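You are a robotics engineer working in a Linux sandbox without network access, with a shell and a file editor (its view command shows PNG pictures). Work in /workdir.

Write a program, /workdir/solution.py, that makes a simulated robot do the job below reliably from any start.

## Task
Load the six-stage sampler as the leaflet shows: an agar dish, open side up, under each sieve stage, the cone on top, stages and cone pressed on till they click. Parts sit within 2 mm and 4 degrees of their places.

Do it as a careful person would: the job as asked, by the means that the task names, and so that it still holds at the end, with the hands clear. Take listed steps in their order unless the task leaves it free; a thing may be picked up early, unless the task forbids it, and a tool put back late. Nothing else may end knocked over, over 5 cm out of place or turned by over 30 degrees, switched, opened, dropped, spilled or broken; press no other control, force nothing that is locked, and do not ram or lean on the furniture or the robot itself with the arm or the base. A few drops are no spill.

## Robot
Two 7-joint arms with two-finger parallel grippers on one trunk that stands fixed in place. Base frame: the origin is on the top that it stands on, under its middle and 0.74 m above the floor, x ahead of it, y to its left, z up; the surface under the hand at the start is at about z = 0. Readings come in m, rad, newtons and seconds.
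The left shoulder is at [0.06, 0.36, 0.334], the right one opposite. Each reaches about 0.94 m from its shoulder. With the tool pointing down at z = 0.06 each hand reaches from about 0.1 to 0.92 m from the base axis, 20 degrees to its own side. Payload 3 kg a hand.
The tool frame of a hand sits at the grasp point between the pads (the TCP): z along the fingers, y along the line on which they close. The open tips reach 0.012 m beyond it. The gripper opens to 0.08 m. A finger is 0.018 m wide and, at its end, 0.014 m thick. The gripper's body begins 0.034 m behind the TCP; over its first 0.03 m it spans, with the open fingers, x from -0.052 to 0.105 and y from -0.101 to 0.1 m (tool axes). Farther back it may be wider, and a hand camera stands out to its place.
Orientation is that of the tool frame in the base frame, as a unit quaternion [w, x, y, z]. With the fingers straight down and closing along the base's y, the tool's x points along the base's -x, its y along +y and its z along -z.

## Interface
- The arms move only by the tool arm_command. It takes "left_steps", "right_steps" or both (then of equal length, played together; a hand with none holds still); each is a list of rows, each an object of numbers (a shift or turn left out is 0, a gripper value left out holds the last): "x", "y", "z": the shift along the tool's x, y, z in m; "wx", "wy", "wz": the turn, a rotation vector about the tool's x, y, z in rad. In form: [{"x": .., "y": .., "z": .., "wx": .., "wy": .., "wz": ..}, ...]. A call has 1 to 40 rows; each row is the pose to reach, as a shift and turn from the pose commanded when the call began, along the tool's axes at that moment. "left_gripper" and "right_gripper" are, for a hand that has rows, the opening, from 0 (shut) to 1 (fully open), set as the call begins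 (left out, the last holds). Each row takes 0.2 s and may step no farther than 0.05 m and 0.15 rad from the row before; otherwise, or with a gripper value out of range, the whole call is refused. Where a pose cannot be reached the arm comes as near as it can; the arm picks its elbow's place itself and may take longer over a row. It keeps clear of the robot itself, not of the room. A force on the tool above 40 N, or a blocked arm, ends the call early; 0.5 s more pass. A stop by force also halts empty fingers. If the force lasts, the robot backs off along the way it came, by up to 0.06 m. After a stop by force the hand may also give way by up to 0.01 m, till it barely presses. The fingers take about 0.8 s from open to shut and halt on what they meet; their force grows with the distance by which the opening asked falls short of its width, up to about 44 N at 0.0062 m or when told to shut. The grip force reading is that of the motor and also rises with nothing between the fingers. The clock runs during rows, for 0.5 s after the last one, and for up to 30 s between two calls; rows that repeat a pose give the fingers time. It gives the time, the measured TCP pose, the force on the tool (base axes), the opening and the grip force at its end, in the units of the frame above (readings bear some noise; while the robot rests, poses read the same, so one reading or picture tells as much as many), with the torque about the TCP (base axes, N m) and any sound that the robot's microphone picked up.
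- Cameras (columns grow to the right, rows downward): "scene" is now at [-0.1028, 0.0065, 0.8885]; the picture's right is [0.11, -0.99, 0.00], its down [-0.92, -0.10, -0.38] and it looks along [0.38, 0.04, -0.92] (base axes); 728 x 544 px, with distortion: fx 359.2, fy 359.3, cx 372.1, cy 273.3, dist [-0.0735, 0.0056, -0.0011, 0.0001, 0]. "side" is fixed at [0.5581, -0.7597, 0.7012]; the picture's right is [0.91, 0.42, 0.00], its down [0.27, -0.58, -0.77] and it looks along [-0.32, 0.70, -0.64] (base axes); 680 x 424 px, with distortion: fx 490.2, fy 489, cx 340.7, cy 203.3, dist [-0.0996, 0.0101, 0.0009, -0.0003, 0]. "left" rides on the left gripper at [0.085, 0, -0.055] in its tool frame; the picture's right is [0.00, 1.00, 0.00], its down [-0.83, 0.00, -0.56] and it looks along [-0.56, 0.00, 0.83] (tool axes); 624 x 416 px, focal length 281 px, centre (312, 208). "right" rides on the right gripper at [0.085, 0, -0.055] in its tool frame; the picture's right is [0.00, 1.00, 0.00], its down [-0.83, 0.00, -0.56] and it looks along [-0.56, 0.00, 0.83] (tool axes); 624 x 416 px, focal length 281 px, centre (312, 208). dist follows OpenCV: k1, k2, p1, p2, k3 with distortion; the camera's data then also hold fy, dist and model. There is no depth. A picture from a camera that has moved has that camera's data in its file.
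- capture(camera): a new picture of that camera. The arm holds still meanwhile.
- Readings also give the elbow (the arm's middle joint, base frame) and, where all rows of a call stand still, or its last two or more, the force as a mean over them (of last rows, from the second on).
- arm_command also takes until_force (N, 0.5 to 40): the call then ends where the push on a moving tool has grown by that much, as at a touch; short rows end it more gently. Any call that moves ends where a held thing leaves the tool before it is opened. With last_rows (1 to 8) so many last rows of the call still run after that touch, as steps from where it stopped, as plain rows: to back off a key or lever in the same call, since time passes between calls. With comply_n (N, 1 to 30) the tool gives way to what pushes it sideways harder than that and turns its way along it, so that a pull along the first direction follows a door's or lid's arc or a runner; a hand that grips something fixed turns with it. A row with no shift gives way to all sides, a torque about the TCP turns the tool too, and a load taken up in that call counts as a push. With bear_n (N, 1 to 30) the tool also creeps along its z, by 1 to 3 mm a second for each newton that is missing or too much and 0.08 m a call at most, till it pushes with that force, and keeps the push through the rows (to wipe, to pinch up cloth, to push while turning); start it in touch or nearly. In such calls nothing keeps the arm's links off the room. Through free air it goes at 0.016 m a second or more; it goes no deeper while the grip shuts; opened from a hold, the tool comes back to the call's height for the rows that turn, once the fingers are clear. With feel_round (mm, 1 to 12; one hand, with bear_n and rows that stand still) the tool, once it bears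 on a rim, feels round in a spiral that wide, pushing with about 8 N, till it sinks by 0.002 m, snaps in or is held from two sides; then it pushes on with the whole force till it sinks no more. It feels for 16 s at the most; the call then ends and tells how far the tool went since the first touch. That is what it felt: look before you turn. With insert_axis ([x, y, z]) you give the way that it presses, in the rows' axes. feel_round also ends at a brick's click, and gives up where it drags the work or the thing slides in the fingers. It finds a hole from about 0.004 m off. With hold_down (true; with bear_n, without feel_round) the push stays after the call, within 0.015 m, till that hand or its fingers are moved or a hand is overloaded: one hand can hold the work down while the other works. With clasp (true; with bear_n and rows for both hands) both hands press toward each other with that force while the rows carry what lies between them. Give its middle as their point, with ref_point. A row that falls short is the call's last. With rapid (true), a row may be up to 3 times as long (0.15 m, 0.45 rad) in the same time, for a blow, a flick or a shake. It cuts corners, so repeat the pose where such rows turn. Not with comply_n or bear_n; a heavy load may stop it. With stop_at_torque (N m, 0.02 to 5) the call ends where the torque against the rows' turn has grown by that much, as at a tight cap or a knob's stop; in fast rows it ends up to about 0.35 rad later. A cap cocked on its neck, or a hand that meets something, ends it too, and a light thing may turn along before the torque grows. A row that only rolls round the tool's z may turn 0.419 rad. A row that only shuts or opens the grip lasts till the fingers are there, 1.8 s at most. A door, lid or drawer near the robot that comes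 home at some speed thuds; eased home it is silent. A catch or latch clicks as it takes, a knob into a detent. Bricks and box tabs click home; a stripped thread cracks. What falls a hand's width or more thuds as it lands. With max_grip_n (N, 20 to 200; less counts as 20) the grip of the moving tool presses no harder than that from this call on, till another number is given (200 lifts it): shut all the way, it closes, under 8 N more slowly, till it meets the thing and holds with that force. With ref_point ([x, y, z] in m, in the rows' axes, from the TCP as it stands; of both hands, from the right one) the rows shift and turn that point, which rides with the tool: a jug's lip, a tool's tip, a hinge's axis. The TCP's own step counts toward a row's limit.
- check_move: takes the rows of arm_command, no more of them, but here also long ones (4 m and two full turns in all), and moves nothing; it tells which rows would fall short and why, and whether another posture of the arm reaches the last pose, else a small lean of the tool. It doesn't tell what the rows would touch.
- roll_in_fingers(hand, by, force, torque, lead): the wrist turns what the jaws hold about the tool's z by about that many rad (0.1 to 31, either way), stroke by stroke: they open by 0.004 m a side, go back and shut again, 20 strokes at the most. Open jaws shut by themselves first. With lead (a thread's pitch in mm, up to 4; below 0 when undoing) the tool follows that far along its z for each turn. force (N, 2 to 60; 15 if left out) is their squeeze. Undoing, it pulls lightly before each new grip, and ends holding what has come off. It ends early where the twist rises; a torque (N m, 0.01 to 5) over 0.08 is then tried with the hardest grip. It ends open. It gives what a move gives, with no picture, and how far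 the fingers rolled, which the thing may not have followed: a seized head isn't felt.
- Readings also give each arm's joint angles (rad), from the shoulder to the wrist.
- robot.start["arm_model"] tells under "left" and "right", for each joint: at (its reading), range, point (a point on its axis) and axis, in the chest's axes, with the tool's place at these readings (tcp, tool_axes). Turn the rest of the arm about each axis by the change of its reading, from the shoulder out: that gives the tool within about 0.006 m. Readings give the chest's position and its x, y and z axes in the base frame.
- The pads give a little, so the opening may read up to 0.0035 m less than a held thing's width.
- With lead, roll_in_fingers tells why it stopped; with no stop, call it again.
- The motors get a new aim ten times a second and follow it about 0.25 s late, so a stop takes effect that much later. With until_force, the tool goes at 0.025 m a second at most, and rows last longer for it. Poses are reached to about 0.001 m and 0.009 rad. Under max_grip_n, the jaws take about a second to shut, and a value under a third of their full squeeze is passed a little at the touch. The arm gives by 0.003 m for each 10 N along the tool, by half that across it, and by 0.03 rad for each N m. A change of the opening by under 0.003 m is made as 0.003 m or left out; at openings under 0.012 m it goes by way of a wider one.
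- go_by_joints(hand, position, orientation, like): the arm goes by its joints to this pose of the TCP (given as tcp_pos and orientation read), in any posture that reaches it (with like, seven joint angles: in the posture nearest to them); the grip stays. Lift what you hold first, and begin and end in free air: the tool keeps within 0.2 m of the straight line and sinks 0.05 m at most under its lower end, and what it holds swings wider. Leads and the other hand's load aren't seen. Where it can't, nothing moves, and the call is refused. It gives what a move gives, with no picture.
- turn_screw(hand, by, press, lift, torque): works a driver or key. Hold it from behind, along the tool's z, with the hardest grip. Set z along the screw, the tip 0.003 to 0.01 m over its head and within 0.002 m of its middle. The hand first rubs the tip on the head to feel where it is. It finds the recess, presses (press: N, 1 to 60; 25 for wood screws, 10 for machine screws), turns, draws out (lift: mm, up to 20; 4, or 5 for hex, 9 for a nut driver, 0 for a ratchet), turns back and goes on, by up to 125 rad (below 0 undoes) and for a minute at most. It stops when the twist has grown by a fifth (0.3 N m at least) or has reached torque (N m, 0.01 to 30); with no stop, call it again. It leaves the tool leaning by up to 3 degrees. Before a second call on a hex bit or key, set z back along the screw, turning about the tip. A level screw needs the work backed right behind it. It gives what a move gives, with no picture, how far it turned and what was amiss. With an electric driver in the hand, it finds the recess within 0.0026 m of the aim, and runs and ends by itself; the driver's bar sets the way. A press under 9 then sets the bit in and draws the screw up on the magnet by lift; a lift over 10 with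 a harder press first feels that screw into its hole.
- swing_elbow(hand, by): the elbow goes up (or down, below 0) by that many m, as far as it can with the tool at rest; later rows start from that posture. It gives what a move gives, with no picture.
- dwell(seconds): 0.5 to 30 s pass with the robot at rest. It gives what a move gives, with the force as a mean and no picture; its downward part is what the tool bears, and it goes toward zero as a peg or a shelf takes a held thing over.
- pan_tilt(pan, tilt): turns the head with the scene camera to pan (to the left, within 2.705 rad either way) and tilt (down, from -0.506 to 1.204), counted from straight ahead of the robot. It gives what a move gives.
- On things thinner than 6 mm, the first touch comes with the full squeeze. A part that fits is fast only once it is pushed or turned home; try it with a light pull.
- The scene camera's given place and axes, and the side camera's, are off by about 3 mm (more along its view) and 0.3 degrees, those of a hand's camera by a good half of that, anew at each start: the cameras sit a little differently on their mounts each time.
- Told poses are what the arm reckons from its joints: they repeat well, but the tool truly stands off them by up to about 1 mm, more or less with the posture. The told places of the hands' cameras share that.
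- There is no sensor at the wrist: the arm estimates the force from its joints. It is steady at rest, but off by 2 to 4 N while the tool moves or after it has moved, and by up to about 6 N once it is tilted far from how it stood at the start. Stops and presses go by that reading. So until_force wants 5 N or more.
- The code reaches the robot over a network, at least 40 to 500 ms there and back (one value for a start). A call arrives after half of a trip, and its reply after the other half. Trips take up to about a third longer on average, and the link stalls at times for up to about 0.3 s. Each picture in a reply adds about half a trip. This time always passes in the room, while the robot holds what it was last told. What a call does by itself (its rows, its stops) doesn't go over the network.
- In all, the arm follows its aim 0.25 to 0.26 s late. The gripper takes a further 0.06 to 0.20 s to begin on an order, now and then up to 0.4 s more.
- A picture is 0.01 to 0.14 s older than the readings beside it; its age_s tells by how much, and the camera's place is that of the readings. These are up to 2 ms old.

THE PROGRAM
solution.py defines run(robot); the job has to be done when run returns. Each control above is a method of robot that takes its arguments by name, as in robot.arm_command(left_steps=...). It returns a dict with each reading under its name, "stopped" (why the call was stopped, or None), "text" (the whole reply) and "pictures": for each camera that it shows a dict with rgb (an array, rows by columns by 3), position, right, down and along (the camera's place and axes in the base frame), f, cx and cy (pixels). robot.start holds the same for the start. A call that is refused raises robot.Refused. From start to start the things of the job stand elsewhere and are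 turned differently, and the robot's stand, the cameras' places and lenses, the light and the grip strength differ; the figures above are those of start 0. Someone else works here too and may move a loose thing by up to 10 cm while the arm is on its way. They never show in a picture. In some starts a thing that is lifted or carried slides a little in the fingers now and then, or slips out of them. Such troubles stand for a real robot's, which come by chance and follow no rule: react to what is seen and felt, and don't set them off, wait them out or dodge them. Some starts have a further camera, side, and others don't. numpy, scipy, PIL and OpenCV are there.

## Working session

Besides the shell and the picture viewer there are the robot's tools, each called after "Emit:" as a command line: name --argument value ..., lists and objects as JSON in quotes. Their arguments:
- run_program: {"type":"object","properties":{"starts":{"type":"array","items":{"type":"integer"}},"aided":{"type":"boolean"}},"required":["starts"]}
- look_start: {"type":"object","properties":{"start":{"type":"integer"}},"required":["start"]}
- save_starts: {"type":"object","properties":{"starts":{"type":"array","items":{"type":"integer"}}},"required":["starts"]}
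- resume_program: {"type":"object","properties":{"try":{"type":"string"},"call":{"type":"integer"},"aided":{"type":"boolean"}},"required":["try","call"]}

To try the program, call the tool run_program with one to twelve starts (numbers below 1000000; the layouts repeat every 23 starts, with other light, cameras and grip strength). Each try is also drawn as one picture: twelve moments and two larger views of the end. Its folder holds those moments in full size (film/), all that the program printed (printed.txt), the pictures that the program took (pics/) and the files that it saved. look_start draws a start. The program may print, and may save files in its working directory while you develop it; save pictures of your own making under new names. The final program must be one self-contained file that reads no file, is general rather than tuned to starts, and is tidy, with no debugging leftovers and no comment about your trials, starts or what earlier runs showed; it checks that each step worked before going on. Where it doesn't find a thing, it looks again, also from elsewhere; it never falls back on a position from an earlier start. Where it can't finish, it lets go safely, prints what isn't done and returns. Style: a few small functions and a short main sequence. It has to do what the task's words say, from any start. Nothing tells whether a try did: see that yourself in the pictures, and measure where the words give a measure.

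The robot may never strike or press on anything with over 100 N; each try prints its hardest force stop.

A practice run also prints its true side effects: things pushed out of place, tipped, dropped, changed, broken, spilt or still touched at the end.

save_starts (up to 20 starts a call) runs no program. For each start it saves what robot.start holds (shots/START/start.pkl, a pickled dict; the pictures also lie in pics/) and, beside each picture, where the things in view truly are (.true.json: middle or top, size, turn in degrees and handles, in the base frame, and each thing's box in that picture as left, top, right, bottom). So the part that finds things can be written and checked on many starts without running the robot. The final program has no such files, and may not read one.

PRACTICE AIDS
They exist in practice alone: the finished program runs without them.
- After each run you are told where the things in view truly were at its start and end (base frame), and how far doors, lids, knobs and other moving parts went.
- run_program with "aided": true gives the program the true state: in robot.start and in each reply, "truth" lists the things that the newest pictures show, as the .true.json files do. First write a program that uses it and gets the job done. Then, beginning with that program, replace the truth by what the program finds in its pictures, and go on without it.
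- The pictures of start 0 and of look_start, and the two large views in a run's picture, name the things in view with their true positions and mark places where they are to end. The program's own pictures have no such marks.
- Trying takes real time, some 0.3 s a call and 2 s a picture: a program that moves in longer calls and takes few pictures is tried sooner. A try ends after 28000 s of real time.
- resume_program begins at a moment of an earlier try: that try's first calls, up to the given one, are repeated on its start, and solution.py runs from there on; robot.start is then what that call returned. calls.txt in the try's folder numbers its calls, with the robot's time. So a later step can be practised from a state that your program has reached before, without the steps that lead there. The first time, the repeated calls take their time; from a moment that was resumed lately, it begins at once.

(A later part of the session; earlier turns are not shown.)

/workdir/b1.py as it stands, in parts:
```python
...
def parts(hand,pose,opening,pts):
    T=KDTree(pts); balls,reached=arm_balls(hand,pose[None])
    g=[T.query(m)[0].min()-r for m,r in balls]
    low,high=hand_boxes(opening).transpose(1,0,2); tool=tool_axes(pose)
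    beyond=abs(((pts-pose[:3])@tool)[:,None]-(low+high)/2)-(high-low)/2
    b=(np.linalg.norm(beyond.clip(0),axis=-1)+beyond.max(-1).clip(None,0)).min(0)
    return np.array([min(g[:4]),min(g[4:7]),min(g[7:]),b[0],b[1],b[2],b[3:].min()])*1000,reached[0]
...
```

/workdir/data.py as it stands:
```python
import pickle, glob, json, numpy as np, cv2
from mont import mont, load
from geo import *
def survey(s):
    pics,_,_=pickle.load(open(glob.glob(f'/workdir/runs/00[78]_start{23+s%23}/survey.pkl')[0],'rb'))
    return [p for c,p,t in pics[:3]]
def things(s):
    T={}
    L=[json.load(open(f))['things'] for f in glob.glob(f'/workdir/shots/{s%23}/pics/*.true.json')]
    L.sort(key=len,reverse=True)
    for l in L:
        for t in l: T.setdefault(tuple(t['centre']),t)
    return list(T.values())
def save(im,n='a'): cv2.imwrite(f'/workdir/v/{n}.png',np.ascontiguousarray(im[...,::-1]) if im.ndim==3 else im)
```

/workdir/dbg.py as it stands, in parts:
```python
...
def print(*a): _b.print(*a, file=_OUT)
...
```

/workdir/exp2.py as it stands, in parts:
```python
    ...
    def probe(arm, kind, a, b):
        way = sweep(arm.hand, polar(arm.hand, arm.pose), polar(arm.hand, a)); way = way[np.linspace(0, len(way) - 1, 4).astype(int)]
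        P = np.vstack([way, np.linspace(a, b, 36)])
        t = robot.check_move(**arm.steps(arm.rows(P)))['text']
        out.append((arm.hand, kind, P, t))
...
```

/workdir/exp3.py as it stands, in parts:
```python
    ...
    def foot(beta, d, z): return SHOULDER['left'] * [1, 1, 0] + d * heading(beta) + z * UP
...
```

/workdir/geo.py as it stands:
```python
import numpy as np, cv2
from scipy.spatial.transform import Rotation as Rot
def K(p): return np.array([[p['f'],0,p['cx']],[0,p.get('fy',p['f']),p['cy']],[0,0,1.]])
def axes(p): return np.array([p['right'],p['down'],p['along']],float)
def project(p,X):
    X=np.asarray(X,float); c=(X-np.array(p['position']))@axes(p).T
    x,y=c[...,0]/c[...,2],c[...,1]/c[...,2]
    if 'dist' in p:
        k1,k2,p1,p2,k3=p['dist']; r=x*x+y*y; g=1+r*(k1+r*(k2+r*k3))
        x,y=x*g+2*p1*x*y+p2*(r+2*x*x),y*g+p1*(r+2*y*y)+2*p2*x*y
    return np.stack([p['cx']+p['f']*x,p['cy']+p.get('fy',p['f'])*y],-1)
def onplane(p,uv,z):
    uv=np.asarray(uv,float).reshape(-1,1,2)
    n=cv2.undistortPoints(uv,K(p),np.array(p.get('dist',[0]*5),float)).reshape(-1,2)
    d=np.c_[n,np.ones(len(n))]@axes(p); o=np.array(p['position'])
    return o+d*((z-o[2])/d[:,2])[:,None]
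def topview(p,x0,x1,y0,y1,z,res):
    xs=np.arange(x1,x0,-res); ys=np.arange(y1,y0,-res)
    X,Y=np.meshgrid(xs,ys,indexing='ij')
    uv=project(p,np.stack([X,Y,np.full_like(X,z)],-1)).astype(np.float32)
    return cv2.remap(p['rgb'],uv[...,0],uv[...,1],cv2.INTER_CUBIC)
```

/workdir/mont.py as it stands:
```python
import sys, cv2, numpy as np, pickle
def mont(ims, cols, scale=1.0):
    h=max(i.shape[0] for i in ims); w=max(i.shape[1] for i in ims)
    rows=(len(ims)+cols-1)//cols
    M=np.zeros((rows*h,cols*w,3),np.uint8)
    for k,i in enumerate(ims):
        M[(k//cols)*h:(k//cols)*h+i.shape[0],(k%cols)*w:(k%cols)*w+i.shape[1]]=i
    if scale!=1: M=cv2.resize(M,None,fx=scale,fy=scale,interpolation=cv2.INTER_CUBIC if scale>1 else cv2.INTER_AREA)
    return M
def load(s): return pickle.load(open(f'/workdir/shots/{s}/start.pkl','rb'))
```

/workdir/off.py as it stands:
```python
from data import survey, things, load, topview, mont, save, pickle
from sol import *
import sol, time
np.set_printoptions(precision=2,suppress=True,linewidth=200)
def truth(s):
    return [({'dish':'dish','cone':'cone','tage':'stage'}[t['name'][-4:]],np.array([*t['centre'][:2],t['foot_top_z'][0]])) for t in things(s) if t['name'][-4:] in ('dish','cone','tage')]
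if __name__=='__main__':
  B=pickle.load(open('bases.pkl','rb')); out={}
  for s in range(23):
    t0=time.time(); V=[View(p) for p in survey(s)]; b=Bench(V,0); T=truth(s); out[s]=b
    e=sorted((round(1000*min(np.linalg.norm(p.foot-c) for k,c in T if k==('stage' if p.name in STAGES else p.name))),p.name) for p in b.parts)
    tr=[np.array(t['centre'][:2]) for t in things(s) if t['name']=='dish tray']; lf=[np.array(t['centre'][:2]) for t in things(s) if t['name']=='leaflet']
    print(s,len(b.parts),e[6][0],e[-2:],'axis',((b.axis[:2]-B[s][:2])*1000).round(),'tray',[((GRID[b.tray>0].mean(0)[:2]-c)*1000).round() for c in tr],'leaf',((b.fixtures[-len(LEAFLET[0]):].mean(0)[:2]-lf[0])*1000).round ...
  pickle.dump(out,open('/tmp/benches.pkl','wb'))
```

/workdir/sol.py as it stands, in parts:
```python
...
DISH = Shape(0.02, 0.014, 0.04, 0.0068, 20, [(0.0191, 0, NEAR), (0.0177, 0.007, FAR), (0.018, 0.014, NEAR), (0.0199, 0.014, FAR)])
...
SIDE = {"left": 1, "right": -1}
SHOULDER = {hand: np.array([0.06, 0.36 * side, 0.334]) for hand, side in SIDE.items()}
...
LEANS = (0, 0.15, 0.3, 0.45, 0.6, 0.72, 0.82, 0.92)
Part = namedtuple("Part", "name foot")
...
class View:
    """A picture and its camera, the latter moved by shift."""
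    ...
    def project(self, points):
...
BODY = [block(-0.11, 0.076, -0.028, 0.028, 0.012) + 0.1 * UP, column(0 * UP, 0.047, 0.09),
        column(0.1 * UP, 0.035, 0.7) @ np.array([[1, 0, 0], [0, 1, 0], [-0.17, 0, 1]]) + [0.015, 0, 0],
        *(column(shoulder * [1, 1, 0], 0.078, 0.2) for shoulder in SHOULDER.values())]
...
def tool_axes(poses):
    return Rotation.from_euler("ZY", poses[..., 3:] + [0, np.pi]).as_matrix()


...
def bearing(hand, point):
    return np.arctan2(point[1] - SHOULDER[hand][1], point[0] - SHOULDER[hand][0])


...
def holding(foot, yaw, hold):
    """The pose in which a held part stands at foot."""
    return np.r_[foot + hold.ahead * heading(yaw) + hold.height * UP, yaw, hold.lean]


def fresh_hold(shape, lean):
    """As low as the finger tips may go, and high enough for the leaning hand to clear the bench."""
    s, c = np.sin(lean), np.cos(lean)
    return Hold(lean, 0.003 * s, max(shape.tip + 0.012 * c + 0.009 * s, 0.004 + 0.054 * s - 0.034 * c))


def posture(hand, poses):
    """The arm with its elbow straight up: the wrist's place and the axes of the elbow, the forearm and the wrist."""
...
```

```bash
cd /workdir && cat > b3.py <<'E'
import pickle,re,sys
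from b1 import *
P=pickle.load(open('runs/018_start2/probe.pkl','rb'))
pts=np.vstack(BODY)
for h,c,l,tw,poses,t in P:
    if 'every' in t and h=='left':
        p=poses[-1:]; (wrist, elbow, forearm, hinge), z = posture(h,p), tool_axes(p)[...,2]
        g=np.min([parts(h,q,0.065,pts)[0] for q in poses[6:]],0)
        print(c,l,f'{tw:5.1f} len {np.linalg.norm(wrist-SHOULDER[h]):.3f} bend {np.sum(np.cross(forearm,z)*hinge):.2f} he {np.sum(hinge*elbow):.2f}',parts(h,p[0],0.065,pts)[0].round(),g.round())
E
python3 b3.py
```

```text
0 0.6  -0.4 len 0.226 bend 0.53 he 0.94 [29. 61. 62. 25. 73. 12. 61.] [-15.  61.  62.  25.  54.  11.  60.]
0 0.6  -0.2 len 0.227 bend 0.53 he 0.98 [ 4. 74. 60. 42. 61. 12. 68.] [-19.  64.  60.  42.  54.  11.  68.]
0 0.6  -0.0 len 0.228 bend 0.53 he 1.00 [-15.  87.  59.  58.  56.  13.  75.] [-22.  54.  59.  57.  56.  13.  75.]
0 0.6   0.2 len 0.227 bend 0.53 he 0.98 [-22.  71.  60.  66.  59.  11.  68.] [-22.  46.  60.  45.  54.  11.  68.]
0 0.6   0.4 len 0.226 bend 0.53 he 0.94 [-14.  53.  62.  62.  59.  14.  60.] [-14.  42.  62.  37.  54.  11.  60.]
0 0.6   0.6 len 0.224 bend 0.52 he 0.86 [ 6. 36. 64. 46. 56. 16. 51.] [ 6. 36. 64. 33. 56. 16. 51.]
0 0.6   0.8 len 0.221 bend 0.53 he 0.76 [32. 22. 61. 26. 61. 25. 43.] [32. 22. 61. 26. 61. 25. 43.]
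0 0.6   1.0 len 0.218 bend 0.53 he 0.62 [57. 11. 58.  6. 74. 38. 37.] [57. 11. 58.  6. 74. 38. 37.]
0 0.72   0.6 len 0.247 bend 0.63 he 0.90 [-6. 15. 42. 50. 52. 25. 51.] [-6. 15. 42. 26. 51. 24. 51.]
0 0.72   0.8 len 0.242 bend 0.63 he 0.82 [26.  3. 50. 32. 58. 31. 43.] [26.  3. 50. 25. 57. 31. 43.]
0 0.72   1.0 len 0.236 bend 0.63 he 0.71 [40. -0. 60. 11. 72. 41. 37.] [40. -0. 60. 11. 71. 40. 37.]
0 0.82   0.6 len 0.268 bend 0.72 he 0.92 [-13.  -3.  25.  45.  49.  33.  50.] [-13.  -3.  25.  20.  49.  32.  50.]
0 0.82   0.8 len 0.261 bend 0.71 he 0.86 [  9. -11.  38.  29.  55.  36.  43.] [  9. -11.  38.  19.  55.  36.  43.]
0 0.82   1.0 len 0.254 bend 0.70 he 0.77 [ 25. -10.  52.  14.  70.  43.  38.] [ 25. -10.  52.  14.  70.  43.  38.]
0 0.92   0.8 len 0.279 bend 0.79 he 0.89 [ -6. -25.  29.  24.  55.  44.  43.] [ -6. -25.  29.  14.  54.  43.  43.]
0 0.92   1.0 len 0.269 bend 0.78 he 0.81 [ 15. -18.  48.  10.  69.  47.  38.] [ 15. -18.  48.  10.  69.  47.  37.]
1 0.92  -0.4 len 0.264 bend 0.76 he 0.97 [41. 57. 94. 48. 71. 10. 30.] [41. 57. 94. 47. 71. 10. 29.]
1 0.92  -0.2 len 0.267 bend 0.77 he 0.99 [70. 65. 98. 55. 77. 13. 37.] [70. 65. 98. 55. 77. 13. 37.]
1 0.92  -0.0 len 0.268 bend 0.77 he 1.00 [99. 81. 99. 58. 79. 14. 44.] [99. 81. 99. 57. 79. 14. 43.]
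1 0.92   0.2 len 0.267 bend 0.77 he 0.99 [98. 92. 98. 55. 77. 13. 37.] [98. 92. 98. 55. 77. 13. 37.]
1 0.92   0.4 len 0.264 bend 0.76 he 0.97 [ 95. 108.  94.  48.  71.  10.  30.] [ 94. 108.  94.  47.  71.  10.  29.]
2 0.82  -0.6 len 0.248 bend 0.69 he 0.92 [88. 70. 80. 38. 71. 10. 29.] [88. 70. 80. 38. 71. 10. 29.]
2 0.82  -0.4 len 0.252 bend 0.69 he 0.97 [96. 83. 85. 51. 78.  8. 38.] [95. 83. 85. 51. 77.  8. 38.]
2 0.82  -0.2 len 0.255 bend 0.69 he 0.99 [99. 96. 87. 59. 84. 10. 45.] [99. 96. 87. 59. 84. 10. 45.]
2 0.82  -0.0 len 0.256 bend 0.70 he 1.00 [100. 106.  88.  62.  87.  12.  52.] [100. 106.  88.  62.  86.  12.  52.]
2 0.82   0.2 len 0.255 bend 0.69 he 0.99 [ 99. 114.  88.  59.  84.  10.  46.] [ 99. 114.  88.  59.  83.  10.  46.]
2 0.82   0.4 len 0.252 bend 0.69 he 0.97 [ 95. 120.  84.  51.  78.   9.  37.] [ 95. 120.  84.  51.  78.   9.  37.]
2 0.82   0.6 len 0.248 bend 0.69 he 0.92 [ 90. 123.  80.  37.  72.  10.  29.] [ 90. 123.  80.  37.  71.   9.  29.]
2 0.92  -0.6 len 0.267 bend 0.77 he 0.94 [80. 89. 97. 43. 73. 19. 29.] [80. 88. 97. 42. 73. 19. 28.]
2 0.92  -0.4 len 0.272 bend 0.78 he 0.97 [104.  96. 103.  56.  80.  18.  38.] [103.  96. 103.  56.  80.  18.  37.]
2 0.92  -0.2 len 0.275 bend 0.78 he 0.99 [107. 105. 107.  64.  86.  21.  46.] [107. 105. 107.  64.  86.  21.  45.]
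2 0.92  -0.0 len 0.276 bend 0.78 he 1.00 [108. 121. 108.  67.  89.  23.  52.] [108. 121. 108.  67.  89.  23.  52.]
2 0.92   0.2 len 0.275 bend 0.78 he 0.99 [107. 132. 107.  64.  86.  21.  46.] [107. 132. 107.  64.  86.  21.  45.]
2 0.92   0.4 len 0.272 bend 0.78 he 0.97 [103. 136. 103.  56.  80.  20.  38.] [103. 136. 103.  56.  80.  19.  37.]
2 0.92   0.6 len 0.267 bend 0.77 he 0.94 [ 98. 138.  98.  43.  74.  18.  29.] [ 98. 138.  98.  42.  73.  18.  28.]
3 0.82  -0.2 len 0.243 bend 0.76 he 0.99 [-29.  50.  45.  58.  75.   8.  44.] [-29.  41.  45.  57.  75.   8.  44.]
3 0.82  -0.0 len 0.244 bend 0.76 he 1.00 [-2. 34. 52. 60. 72. 11. 51.] [-2. 34. 52. 60. 72. 11. 51.]
3 0.82   0.2 len 0.243 bend 0.76 he 0.99 [32. 25. 65. 55. 76.  8. 44.] [32. 25. 65. 55. 76.  8. 44.]
3 0.82   0.4 len 0.239 bend 0.76 he 0.97 [44. 25. 81. 39. 77.  9. 36.] [44. 25. 81. 39. 76.  8. 36.]
3 0.82   0.6 len 0.234 bend 0.75 he 0.94 [61. 33. 85. 36. 70.  7. 27.] [61. 33. 85. 36. 69.  7. 27.]
3 0.92  -0.0 len 0.266 bend 0.82 he 1.00 [-11.  13.  35.  65.  70.  22.  51.] [-11.  13.  35.  61.  70.  21.  51.]
3 0.92   0.2 len 0.265 bend 0.82 he 0.99 [15.  6. 51. 50. 75. 19. 44.] [15.  6. 51. 50. 75. 19. 44.]
3 0.92   0.4 len 0.262 bend 0.82 he 0.98 [31. 11. 72. 34. 79. 17. 36.] [31. 11. 72. 34. 78. 16. 36.]
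3 0.92   0.6 len 0.256 bend 0.81 he 0.95 [52. 26. 94. 33. 72. 17. 27.] [52. 26. 94. 33. 71. 16. 27.]
```

```bash
cd /workdir && grep -n "cone" runs/014_start22/log.txt | head -3; awk 'NR>=186 && NR<=226' runs/014_start22/log.txt | cut -c1-200; grep -n -B2 -A12 "twist -0.00 lean 0.92" runs/014_start2/log.txt | cut -c1-200 | head -30
```

```text
111:plan_move cone [ 58.87 222.28   0.  ] NONE
113:plan_move cone [ 58.87 222.28   0.  ] NONE
116:plan_move cone [ 58.87 222.28   0.  ] NONE
plan_move cone [ 58.72 223.63   0.  ] NONE
plan_move cone [ 58.72 223.63   0.  ] NONE
plan_move cone [ 58.72 223.63   0.  ] NONE
plan_move cone [ 58.72 223.63   0.  ] NONE
plan_move cone [ 58.72 223.63   0.  ] NONE
plan_room for cone: None
plan_move cone [ 58.72 223.63   0.  ] NONE
plan_move cone [ 58.72 223.63   0.  ] NONE
plan_move cone [ 58.72 223.63   0.  ] NONE
plan_move cone [ 58.72 223.63   0.  ] NONE
plan_move cone [ 58.72 223.63   0.  ] NONE
plan_move cone [ 58.72 223.63   0.  ] NONE
plan_move cone [ 58.72 223.63   0.  ] NONE
plan_move cone [ 58.72 223.63   0.  ] NONE
plan_move cone [ 58.72 223.63   0.  ] NONE
plan_room for cone: None
  check left hand would fall short: row 21, 22, 23 (row 21: the arm would meet the robot's body; short by 0.007 m and 0.017 rad; no clear 
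plan_move cone [ 58.72 223.63   0.  ] NONE
  check left hand would fall short: row 21, 22, 23 (row 21: the arm would meet the robot's body; short by 0.007 m and 0.017 rad; no clear 
plan_move cone [ 58.72 223.63   0.  ] NONE
  check left hand would fall short: row 21, 22, 23 (row 21: the arm would meet the robot's body; short by 0.007 m and 0.017 rad; no clear 
plan_move cone [ 58.72 223.63   0.  ] NONE
  check left hand would fall short: row 21, 22, 23 (row 21: the arm would meet the robot's body; short by 0.007 m and 0.017 rad; no clear 
plan_move cone [ 58.72 223.63   0.  ] NONE
  check left hand would fall short: row 21, 22, 23 (row 21: the arm would meet the robot's body; short by 0.007 m and 0.017 rad; no clear 
plan_move cone [ 58.72 223.63   0.  ] NONE
  check left hand would fall short: row 21, 22, 23 (row 21: the arm would meet the robot's body; short by 0.007 m and 0.017 rad; no clear 
plan_move cone [ 58.72 223.63   0.  ] NONE
  check left hand would fall short: row 21, 22, 23 (row 21: the arm would meet the robot's body; short by 0.007 m and 0.017 rad; no clear 
plan_move cone [ 58.72 223.63   0.  ] NONE
  check left hand would fall short: row 21, 22, 23 (row 21: the arm would meet the robot's body; short by 0.007 m and 0.017 rad; no clear 
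plan_move cone [ 58.72 223.63   0.  ] NONE
  check left hand would fall short: row 21, 22, 23 (row 21: the arm would meet the robot's body; short by 0.007 m and 0.017 rad; no clear 
  check left hand would fall short: row 21, 22, 23 (row 21: the arm would meet the robot's body; short by 0.007 m and 0.017 rad; no clear 
plan_move cone [ 58.72 223.63   0.  ] NONE
plan_room for cone: None
plan_move cone [ 58.72 223.63   0.  ] left twist 0.15 lean 0.82 to [186.58  21.22 178.  ]
  fit pick pic566 d[1.91 0.22 0.  ] turn 0.0 sc 1.63 true-fit [-0.63  0.14  0.  ] tilt 0
  c569 t625.7 left [ 60.7 221.3  49.2] F[-0.5 -0.8  1.5] o0.024 q3 0.976  
Another try with the cone part: the left arm has no clear way.
plan_move cone [ 194.73 -127.9     4.  ] left twist -0.00 lean 0.15 to [186.58  21.22 178.  ]
136-  check right hand would fall short: row 25, 26 (row 25: the arm would meet the robot's body; short by 0.023 m and 0.0 rad; no clear postu
137-  check left hand would fall short: row 17, 18, 19 (row 17: the arm would meet the robot's body; short by 0.016 m and 0.017 rad; no clear 
138:plan_move purple [126.86 246.86   0.  ] left twist -0.00 lean 0.92 to [247.76 166.02  58.  ]
139-  fit pick pic233 d[0.06 3.38 0.  ] turn 0.0 sc 1.29 true-fit [ 1.08 -1.24  0.  ] tilt 0
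140-  c235 t243.7 left [128.4 247.9  29. ] F[-2.1  1.4  0.2] o0.0595 q3 0.585 stopped in row 2 (left hand): the force on the tool passed its limit at 40 N (the readings are from after the stop); the c
141-Another try with the purple part: the left arm did not arrive (stopped in row 2 (left hand): the force on the tool passed its limit at 40 N (the readings are from after the stop); the commanded po
142-  check left hand would fall short: row 18, 19 (row 18: the arm would meet the robot's body; short by 0.027 m and 0.105 rad; no clear post
143-plan_move purple [125.18 247.23   0.  ] NONE
144-plan_move purple [126.52 247.29   0.  ] NONE
145-plan_move purple [126.52 247.29   0.  ] NONE
146-plan_move purple [126.52 247.29   0.  ] NONE
147-plan_move purple [126.52 247.29   0.  ] NONE
148-plan_move purple [126.52 247.29   0.  ] NONE
149-plan_move purple [126.52 247.29   0.  ] NONE
150-plan_move purple [126.52 247.29   0.  ] NONE
--
227-  check right hand would fall short: row 24, 25, 26, 27 (row 24: the arm would meet the other arm; short by 0.012 m and 0.035 rad; no clea
228-  check left hand would fall short: row 19 (row 19: the arm would meet the robot's body; short by 0.03 m and 0.0 rad; no clear posture rea
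229:plan_move purple [126.52 247.29   0.  ] left twist -0.00 lean 0.92 to [247.76 166.02  58.  ]
230-  fit pick pic317 d[0.07 2.86 0.  ] turn 0.0 sc 1.33 true-fit [ 1.4  -1.15  0.  ] tilt 0
231-  c319 t301.1 left [128.2 247.5  29.9] F[-1.2  1.6 -0.3] o0.0595 q3 0.627 stopped in row 2 (left hand): the force on the tool changed by as much as was asked; the commanded pose now lies on the ro
232-Another try with the purple part: the left arm did not arrive (stopped in row 2 (left hand): the force on the tool changed by as much as was asked; the commanded pose now lies on the row's line, a
233-plan_move purple [126.86 247.28   0.  ] NONE
234-  check left hand would fall short: row 17, 18, 19 (row 17: the arm would meet the robot's body; short by 0.008 m and 0.035 rad; no clear 
235-plan_move purple [125.36 247.52   0.  ] NONE
236-  check left hand would fall short: row 17, 18, 19 (row 17: the arm would meet the robot's body; short by 0.008 m and 0.035 rad; no clear 
237-plan_move purple [125.36 247.52   0.  ] NONE
238-  check left hand would fall short: row 17, 18, 19 (row 17: the arm would meet the robot's body; short by 0.008 m and 0.035 rad; no clear 
239-plan_move purple [125.36 247.52   0.  ] NONE
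240-  check left hand would fall short: row 17, 18, 19 (row 17: the arm would meet the robot's body; short by 0.008 m and 0.035 rad; no clear 
```

```bash
cd /workdir && grep -c pop runs/014_start*/log.txt; grep pop runs/014_start{0,9,22}/log.txt | cut -c1-160; cat showfits.py | sed -n 1,60p; python3 - <<'E'
from off import *
from showfits import *
B=pickle.load(open('/tmp/benches.pkl','rb'))
b=B[5]; S=survey(5)
ims=[]
for p in S[:3]:
    v=View(p); c=v.project(np.array([0.621,-0.028,0.0])).astype(int)
    im=cv2.copyMakeBorder(p['rgb'],100,100,100,100,cv2.BORDER_CONSTANT); c=np.clip(c,0,[p['rgb'].shape[1],p['rgb'].shape[0]])
    ims.append(cv2.resize(im[c[1]+30:c[1]+170,c[0]+20:c[0]+180],None,fx=3,fy=3,interpolation=cv2.INTER_CUBIC))
save(mont(ims,3))
E
grep -n "def save" -A3 data.py
```

```text
runs/014_start0/log.txt:2
runs/014_start2/log.txt:0
runs/014_start22/log.txt:4
runs/014_start5/log.txt:15
runs/014_start6/log.txt:0
runs/014_start9/log.txt:1
runs/014_start0/log.txt:  c370 t518.1 right [224.1  -2.2 124.1] F[-2.3 -3.1  8.6] o0.055 q3 1.028  pop
runs/014_start0/log.txt:  c372 t520.4 right [224.   -1.8 122.8] F[ -3.4 -10.5  29.9] o0.055 q3 1.031  snap, pop, pop
runs/014_start9/log.txt:  c312 t372.9 left [270.6  51.2 125.7] F[-3.2  4.9 26.1] o0.0541 q3 -0.096  pop, pop
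runs/014_start22/log.txt:  c224 t284.2 left [186.8  20.2 100.2] F[-3.   5.1 15.2] o0.0546 q3 1.025  snap, pop
runs/014_start22/log.txt:  c279 t349.1 left [186.7  20.4 124.1] F[-1.1  7.9 24.6] o0.0548 q3 1.026  pop
runs/014_start22/log.txt:  c397 t466.0 right [186.9  22.7 146.8] F[-1.1 -0.5 16.6] o0.0548 q3 0.576  pop
runs/014_start22/log.txt:  c456 t534.0 left [188.   18.9 178.1] F[-0.7 -2.  -0.2] o0.054 q3 0.956 stopped in row 5 (left hand): the force on the tool changed by
import sys, glob
from off import *
def entries(d):
    L=pickle.load(open(glob.glob(f'runs/{d}/fits.pkl')[0],'rb'))
    for e in L:
        e['pic']['rgb']=cv2.imdecode(e['png'],1)
    return L
def view(e):
    v=View(e['pic']); v.eye=e['eye']; return v
def draw(v,edges,origin,rot=np.zeros(3),size=300,half=0.04,txt=''):
    mid=origin+np.mean([e[1] for e in edges])*UP
    c=v.project(mid); h=v.picture['f']*half/((mid-v.eye)@v.axes[2]); k=size/(2*h)
    M=np.array([[k,0,size/2-k*c[0]],[0,k,size/2-k*c[1]]]); im=cv2.warpAffine(v.picture['rgb'],M,(size,size),flags=cv2.INTER_CUBIC)
    P=outline(v,edges,origin)[0]
    for u in v.project(origin+Rotation.from_rotvec(rot).apply(P)): cv2.circle(im,tuple(np.round((M[:,:2]@u+M[:,2])*8).astype(int).tolist()),6,(255,0,0),-1,cv2.LINE_AA,3)
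    cv2.putText(im,txt,(2,14),0,0.5,(0,255,0),1)
    return im
def show(L,cols=6,size=300):
    save(mont([draw(view(e),e['edges'],e['out'][0],e['out'][1],size,0.03 if max(x[1] for x in e['edges'])<0.02 else 0.04,f"{e['who']} {e['pic']['n']}") for e in L],cols))
if __name__=='__main__':
    L=entries(sys.argv[1]); n=[int(a) for a in sys.argv[2:]]
    show([e for e in L if (e['pic']['n'] in n if n else e['who']!='calibrate')])
def pic(d,n):
    import json
    f=glob.glob(f'runs/{d}/pics/{n:03d}_*.png')[0]; p=json.load(open(f[:-3]+'json')); p['rgb']=cv2.imread(f)[...,::-1].copy(); return p
def overlay(b,p):
    v=View(p); im=p['rgb'].copy()
    for u in v.project(b.fixtures[b.fixtures[:,2]<0.1][::3]): cv2.circle(im,tuple(np.int32(u).tolist()),0,(255,0,0),-1)
    for q in b.parts: cv2.putText(im,q.name[:3],tuple(np.int32(v.project(q.foot)).tolist()),0,0.4,(0,255,0),1)
    return im
14:def save(im,n='a'): cv2.imwrite(f'/workdir/v/{n}.png',np.ascontiguousarray(im[...,::-1]) if im.ndim==3 else im)
```

View /workdir/v/a.png

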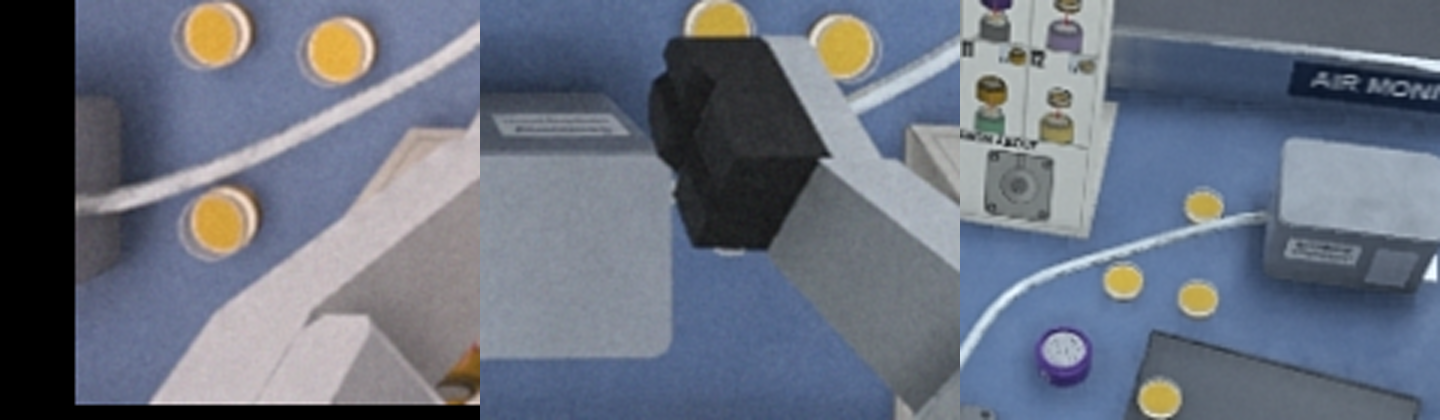

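```bash
cd /workdir && grep -B8 -A10 "c312 " runs/014_start9/log.txt | sed 's/stopped in.*was asked;.*row.s line/STOP/' | cut -c1-200
```

```text
  fit carry_out pic284 d[-0.21 -0.55  0.  ] turn 0.0 sc 1.88 true-fit [ 0.27 -0.28 -0.  ] tilt 0
plan_move green [215.42 308.23   0.  ] left twist 0.30 lean 0.72 to [269.45  52.83 106.  ]
  fit pick pic295 d[-0.29 -0.5   0.  ] turn 0.0 sc 1.70 true-fit [-0.13  0.28  0.  ] tilt 0
  c302 t358.5 left [216.5 307.5  20. ] F[-1.7 -1.9  1.4] o0.0541 q3 -0.358  
  fit seen_hold pic306 d[-0.1   0.14 -0.08] turn 1.3 sc 1.74 true-fit [0.81 0.02 0.14] tilt 1
  fit seen_hold pic306 d[-0.31  0.46  0.11] turn 2.2 sc 1.75 true-fit [ 1.03 -0.29 -0.06] tilt 1
  c310 t371.0 left [270.3  51.  127. ] F[-0.9  1.  11.9] o0.0541 q3 -0.098  
  c311 t372.0 left [270.4  51.4 125.9] F[-2.1  0.9 16.7] o0.0541 q3 -0.098  snap
  c312 t372.9 left [270.6  51.2 125.7] F[-3.2  4.9 26.1] o0.0541 q3 -0.096  pop, pop
  c313 t373.9 left [270.7  51.2 125.6] F[-4.1  3.4 29.4] o0.0541 q3 -0.096  snap, snap
  c314 t374.8 left [270.6  51.2 125.6] F[-1.7  2.4 31.5] o0.0541 q3 -0.096  
  c315 t375.8 left [270.6  51.2 125.6] F[-1.7  2.4 31.4] o0.0541 q3 -0.096  
  c316 t376.7 left [270.6  51.3 125.6] F[-0.2 -0.3 21. ] o0.0541 q3 -0.096  
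  c317 t377.7 left [270.5  51.5 125.6] F[ 1.1 -4.2 13.5] o0.0541 q3 -0.094  
plan_move dish [ 148.72 -272.08    0.  ] right twist 0.00 lean 0.92 to [268.94  52.84 130.  ]
  fit pick pic333 d[-0.45  1.66  0.  ] turn 0.0 sc 1.86 true-fit [-0.27  0.42  0.  ] tilt 0
  c340 t401.8 right [ 150.2 -268.1   26.3] F[ 0.8 -0.4  1.1] o0.0389 q3 0.485  
  fit seen_hold pic344 d[-0.29 -0.57  1.61] turn 0.8 sc 1.61 true-fit [ 0.86 -0.   -1.45] tilt 1
  fit seen_hold pic344 d[-0.28 -0.55  1.69] turn 1.0 sc 1.61 true-fit [ 0.85 -0.02 -1.53] tilt 1
```

```bash
cd /workdir && for d in runs/01[0-6]_start*; do [ -f $d/log.txt ] && echo $d $(grep -o -w "snap" $d/log.txt | wc -l) $(grep -o -w "pop" $d/log.txt | wc -l) $(grep END $d/log.txt | cut -c1-120); done; grep -h "snap\|pop" runs/014_start{0,22}/log.txt | sed 's/stopped in.*was asked;.*stopped/STOP/' | cut -c1-110; grep -oh "  [a-z, ]*$" runs/*/log.txt | sort | uniq -c | sort -rn | head -20
```

```text
runs/011_start11 5 2
runs/011_start15 10 5
runs/011_start18 11 5
runs/011_start2 0 0
runs/011_start6 1 0
runs/011_start9 0 0
runs/014_start0 6 3 END [('d', -10, 0), ('t', -10, 0), ('t', -10, 0), ('c', -10, 0)] 13 [354. 657.]
runs/014_start2 1 0 END [('d', -6, 0), ('d', -6, 0), ('d', -10, 0), ('d', -10, 0), ('t', -10, 0), ('t', -10, 0), ('t', -10, 0), ('t', -10, 0
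runs/014_start22 10 4 END [('c', -10, 111)] 13 [ 86. 195.]
runs/014_start5 16 15 END [('d', -6, 0), ('d', -10, 0), ('d', -10, 0), ('d', -10, 0), ('t', -10, 0), ('t', -10, 0), ('t', -10, 0), ('t', -10,
runs/014_start6 0 0 END [('d', -6, 0), ('d', -6, 0), ('d', -10, 0), ('d', -10, 0), ('d', -10, 0), ('t', -10, 0), ('t', -10, 0), ('t', -10, 0
runs/014_start9 9 2 END [('c', 1, 0)] 13 [2. 1.]
  c135 t198.4 left [224.8  -3.8  53. ] F[-2.5  4.  18.2] o0.0543 q3 -0.216  snap
  c244 t347.0 left [225.1  -5.1  83.8] F[-0.8  3.5 14.4] o0.0539 q3 -0.517  snap
  c310 t436.9 left [224.2  -2.9 100.5] F[ 0.2  4.  19.9] o0.0546 q3 -1.812  snap
  c370 t518.1 right [224.1  -2.2 124.1] F[-2.3 -3.1  8.6] o0.055 q3 1.028  pop
  c371 t519.2 right [224.   -2.2 123.7] F[-2.6 -4.3 17.8] o0.055 q3 1.03  snap
  c372 t520.4 right [224.   -1.8 122.8] F[ -3.4 -10.5  29.9] o0.055 q3 1.031  snap, pop, pop
  c373 t522.0 right [223.8  -2.2 122.6] F[ 1.8 -0.3  1.4] o0.055 q3 1.03  snap
  c95 t132.2 right [185.8  20.9  50.9] F[-3.6 -4.1 17.9] o0.0548 q3 0.211  snap
  c158 t207.9 left [187.5  18.7  77.2] F[-1.3  1.2 23.6] o0.0544 q3 0.782  snap
  c224 t284.2 left [186.8  20.2 100.2] F[-3.   5.1 15.2] o0.0546 q3 1.025  snap, pop
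  c225 t285.2 left [186.7  20.4 100.1] F[-5.6  7.3 29.1] o0.0546 q3 1.026  snap
  c278 t348.1 left [186.8  20.5 124.2] F[-3.4  3.6 15.9] o0.0548 q3 1.025  snap
  c279 t349.1 left [186.7  20.4 124.1] F[-1.1  7.9 24.6] o0.0548 q3 1.026  pop
  c280 t350.1 left [186.8  20.3 123.9] F[-4.3  5.9 27.5] o0.0548 q3 1.026  snap
  c396 t465.0 right [186.5  22.  149.2] F[-1.1 -3.4 18. ] o0.0546 q3 0.576  snap
  c397 t466.0 right [186.9  22.7 146.8] F[-1.1 -0.5 16.6] o0.0548 q3 0.576  pop
  c398 t466.9 right [186.9  22.9 146.8] F[-2.2 -3.4 24.2] o0.0548 q3 0.576  snap
  c456 t534.0 left [188.   18.9 178.1] F[-0.7 -2.  -0.2] o0.054 q3 0.956 stopped in row 5 (left hand): the for
  c457 t535.0 left [186.8  20.4 213.3] F[-0.8 -1.3 -0.1] o0.054 q3 0.965  snap
  c463 t541.7 left [187.7  18.3 173.6] F[-2.8  2.5 24.6] o0.054 q3 0.948  snap
    299   
     42   snap
      5   pop
      3   snap, pop
      2   snap, snap, pop
      2   snap, pop, pop
      2   pop, pop
      1   snap, snap
      1   snap, pop, snap
      1   pop, pop, snap
```

```bash
cd /workdir && cat > b4.py <<'E'
from off import *
from b1 import parts
B=pickle.load(open('/tmp/benches.pkl','rb')); b=B[5]
p=min(b.parts,key=lambda p:np.linalg.norm(p.foot[:2]-(0.62,-0.03))); print(p,b.axis*1000)
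p=Part('dish',np.array([.621,-.028,0])); pts=b.fixtures
R=[]
for h in SIDE:
  for lean in (-0.3,-0.15)+LEANS:
    for tw in np.arange(-3.1,3.1,0.1):
        pose=holding(p.foot,bearing(h,p.foot)+tw,fresh_hold(DISH,lean)); g,r=parts(h,pose,0.045,pts)
        if r: R.append((g.min(),h,lean,round(tw,1),g.round()))
for r in sorted(R,key=lambda r:-r[0])[:10]: print(r)
E
python3 b4.py
```

```text
Part(name='dish', foot=array([ 0.62, -0.04,  0.  ])) [304. 192.   0.]
(np.float64(-0.8309350544288968), 'left', -0.3, np.float64(-1.7), array([ 20., 110.,  56.,  -1.,  15.,  37.,   0.]))
(np.float64(-1.2785014749052086), 'right', -0.3, np.float64(-2.8), array([19., 93., 91.,  2., 15., 37., -1.]))
(np.float64(-2.8979914321259903), 'left', -0.15, np.float64(-0.5), array([45., 95., 88., -1., 10.,  2., -3.]))
(np.float64(-3.062166887866615), 'right', -0.15, np.float64(-1.7), array([ 46., 104.,  77.,   5.,  10.,  -2.,  -3.]))
(np.float64(-3.2378534600850033), 'left', -0.15, np.float64(-0.6), array([45., 95., 87.,  9., 10., -1., -3.]))
(np.float64(-3.476108446687112), 'left', -0.3, np.float64(-1.6), array([ 19., 110.,  59.,   6.,  15.,  36.,  -3.]))
(np.float64(-3.870662171319865), 'left', 0.45, np.float64(1.9), array([ -4., 108.,  64.,  18.,  16.,   5.,  -4.]))
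(np.float64(-3.917636495718878), 'right', 0.3, np.float64(0.3), array([22., 94., 92., -3., 38., -4., -0.]))
(np.float64(-4.1382280669351195), 'right', -0.3, np.float64(-1.6), array([ 34., 102.,  80.,   2.,  15.,  -1.,  -4.]))
(np.float64(-4.1471290038863495), 'right', 0.45, np.float64(0.8), array([-3., 97., 76., 17., 16.,  5., -4.]))
```

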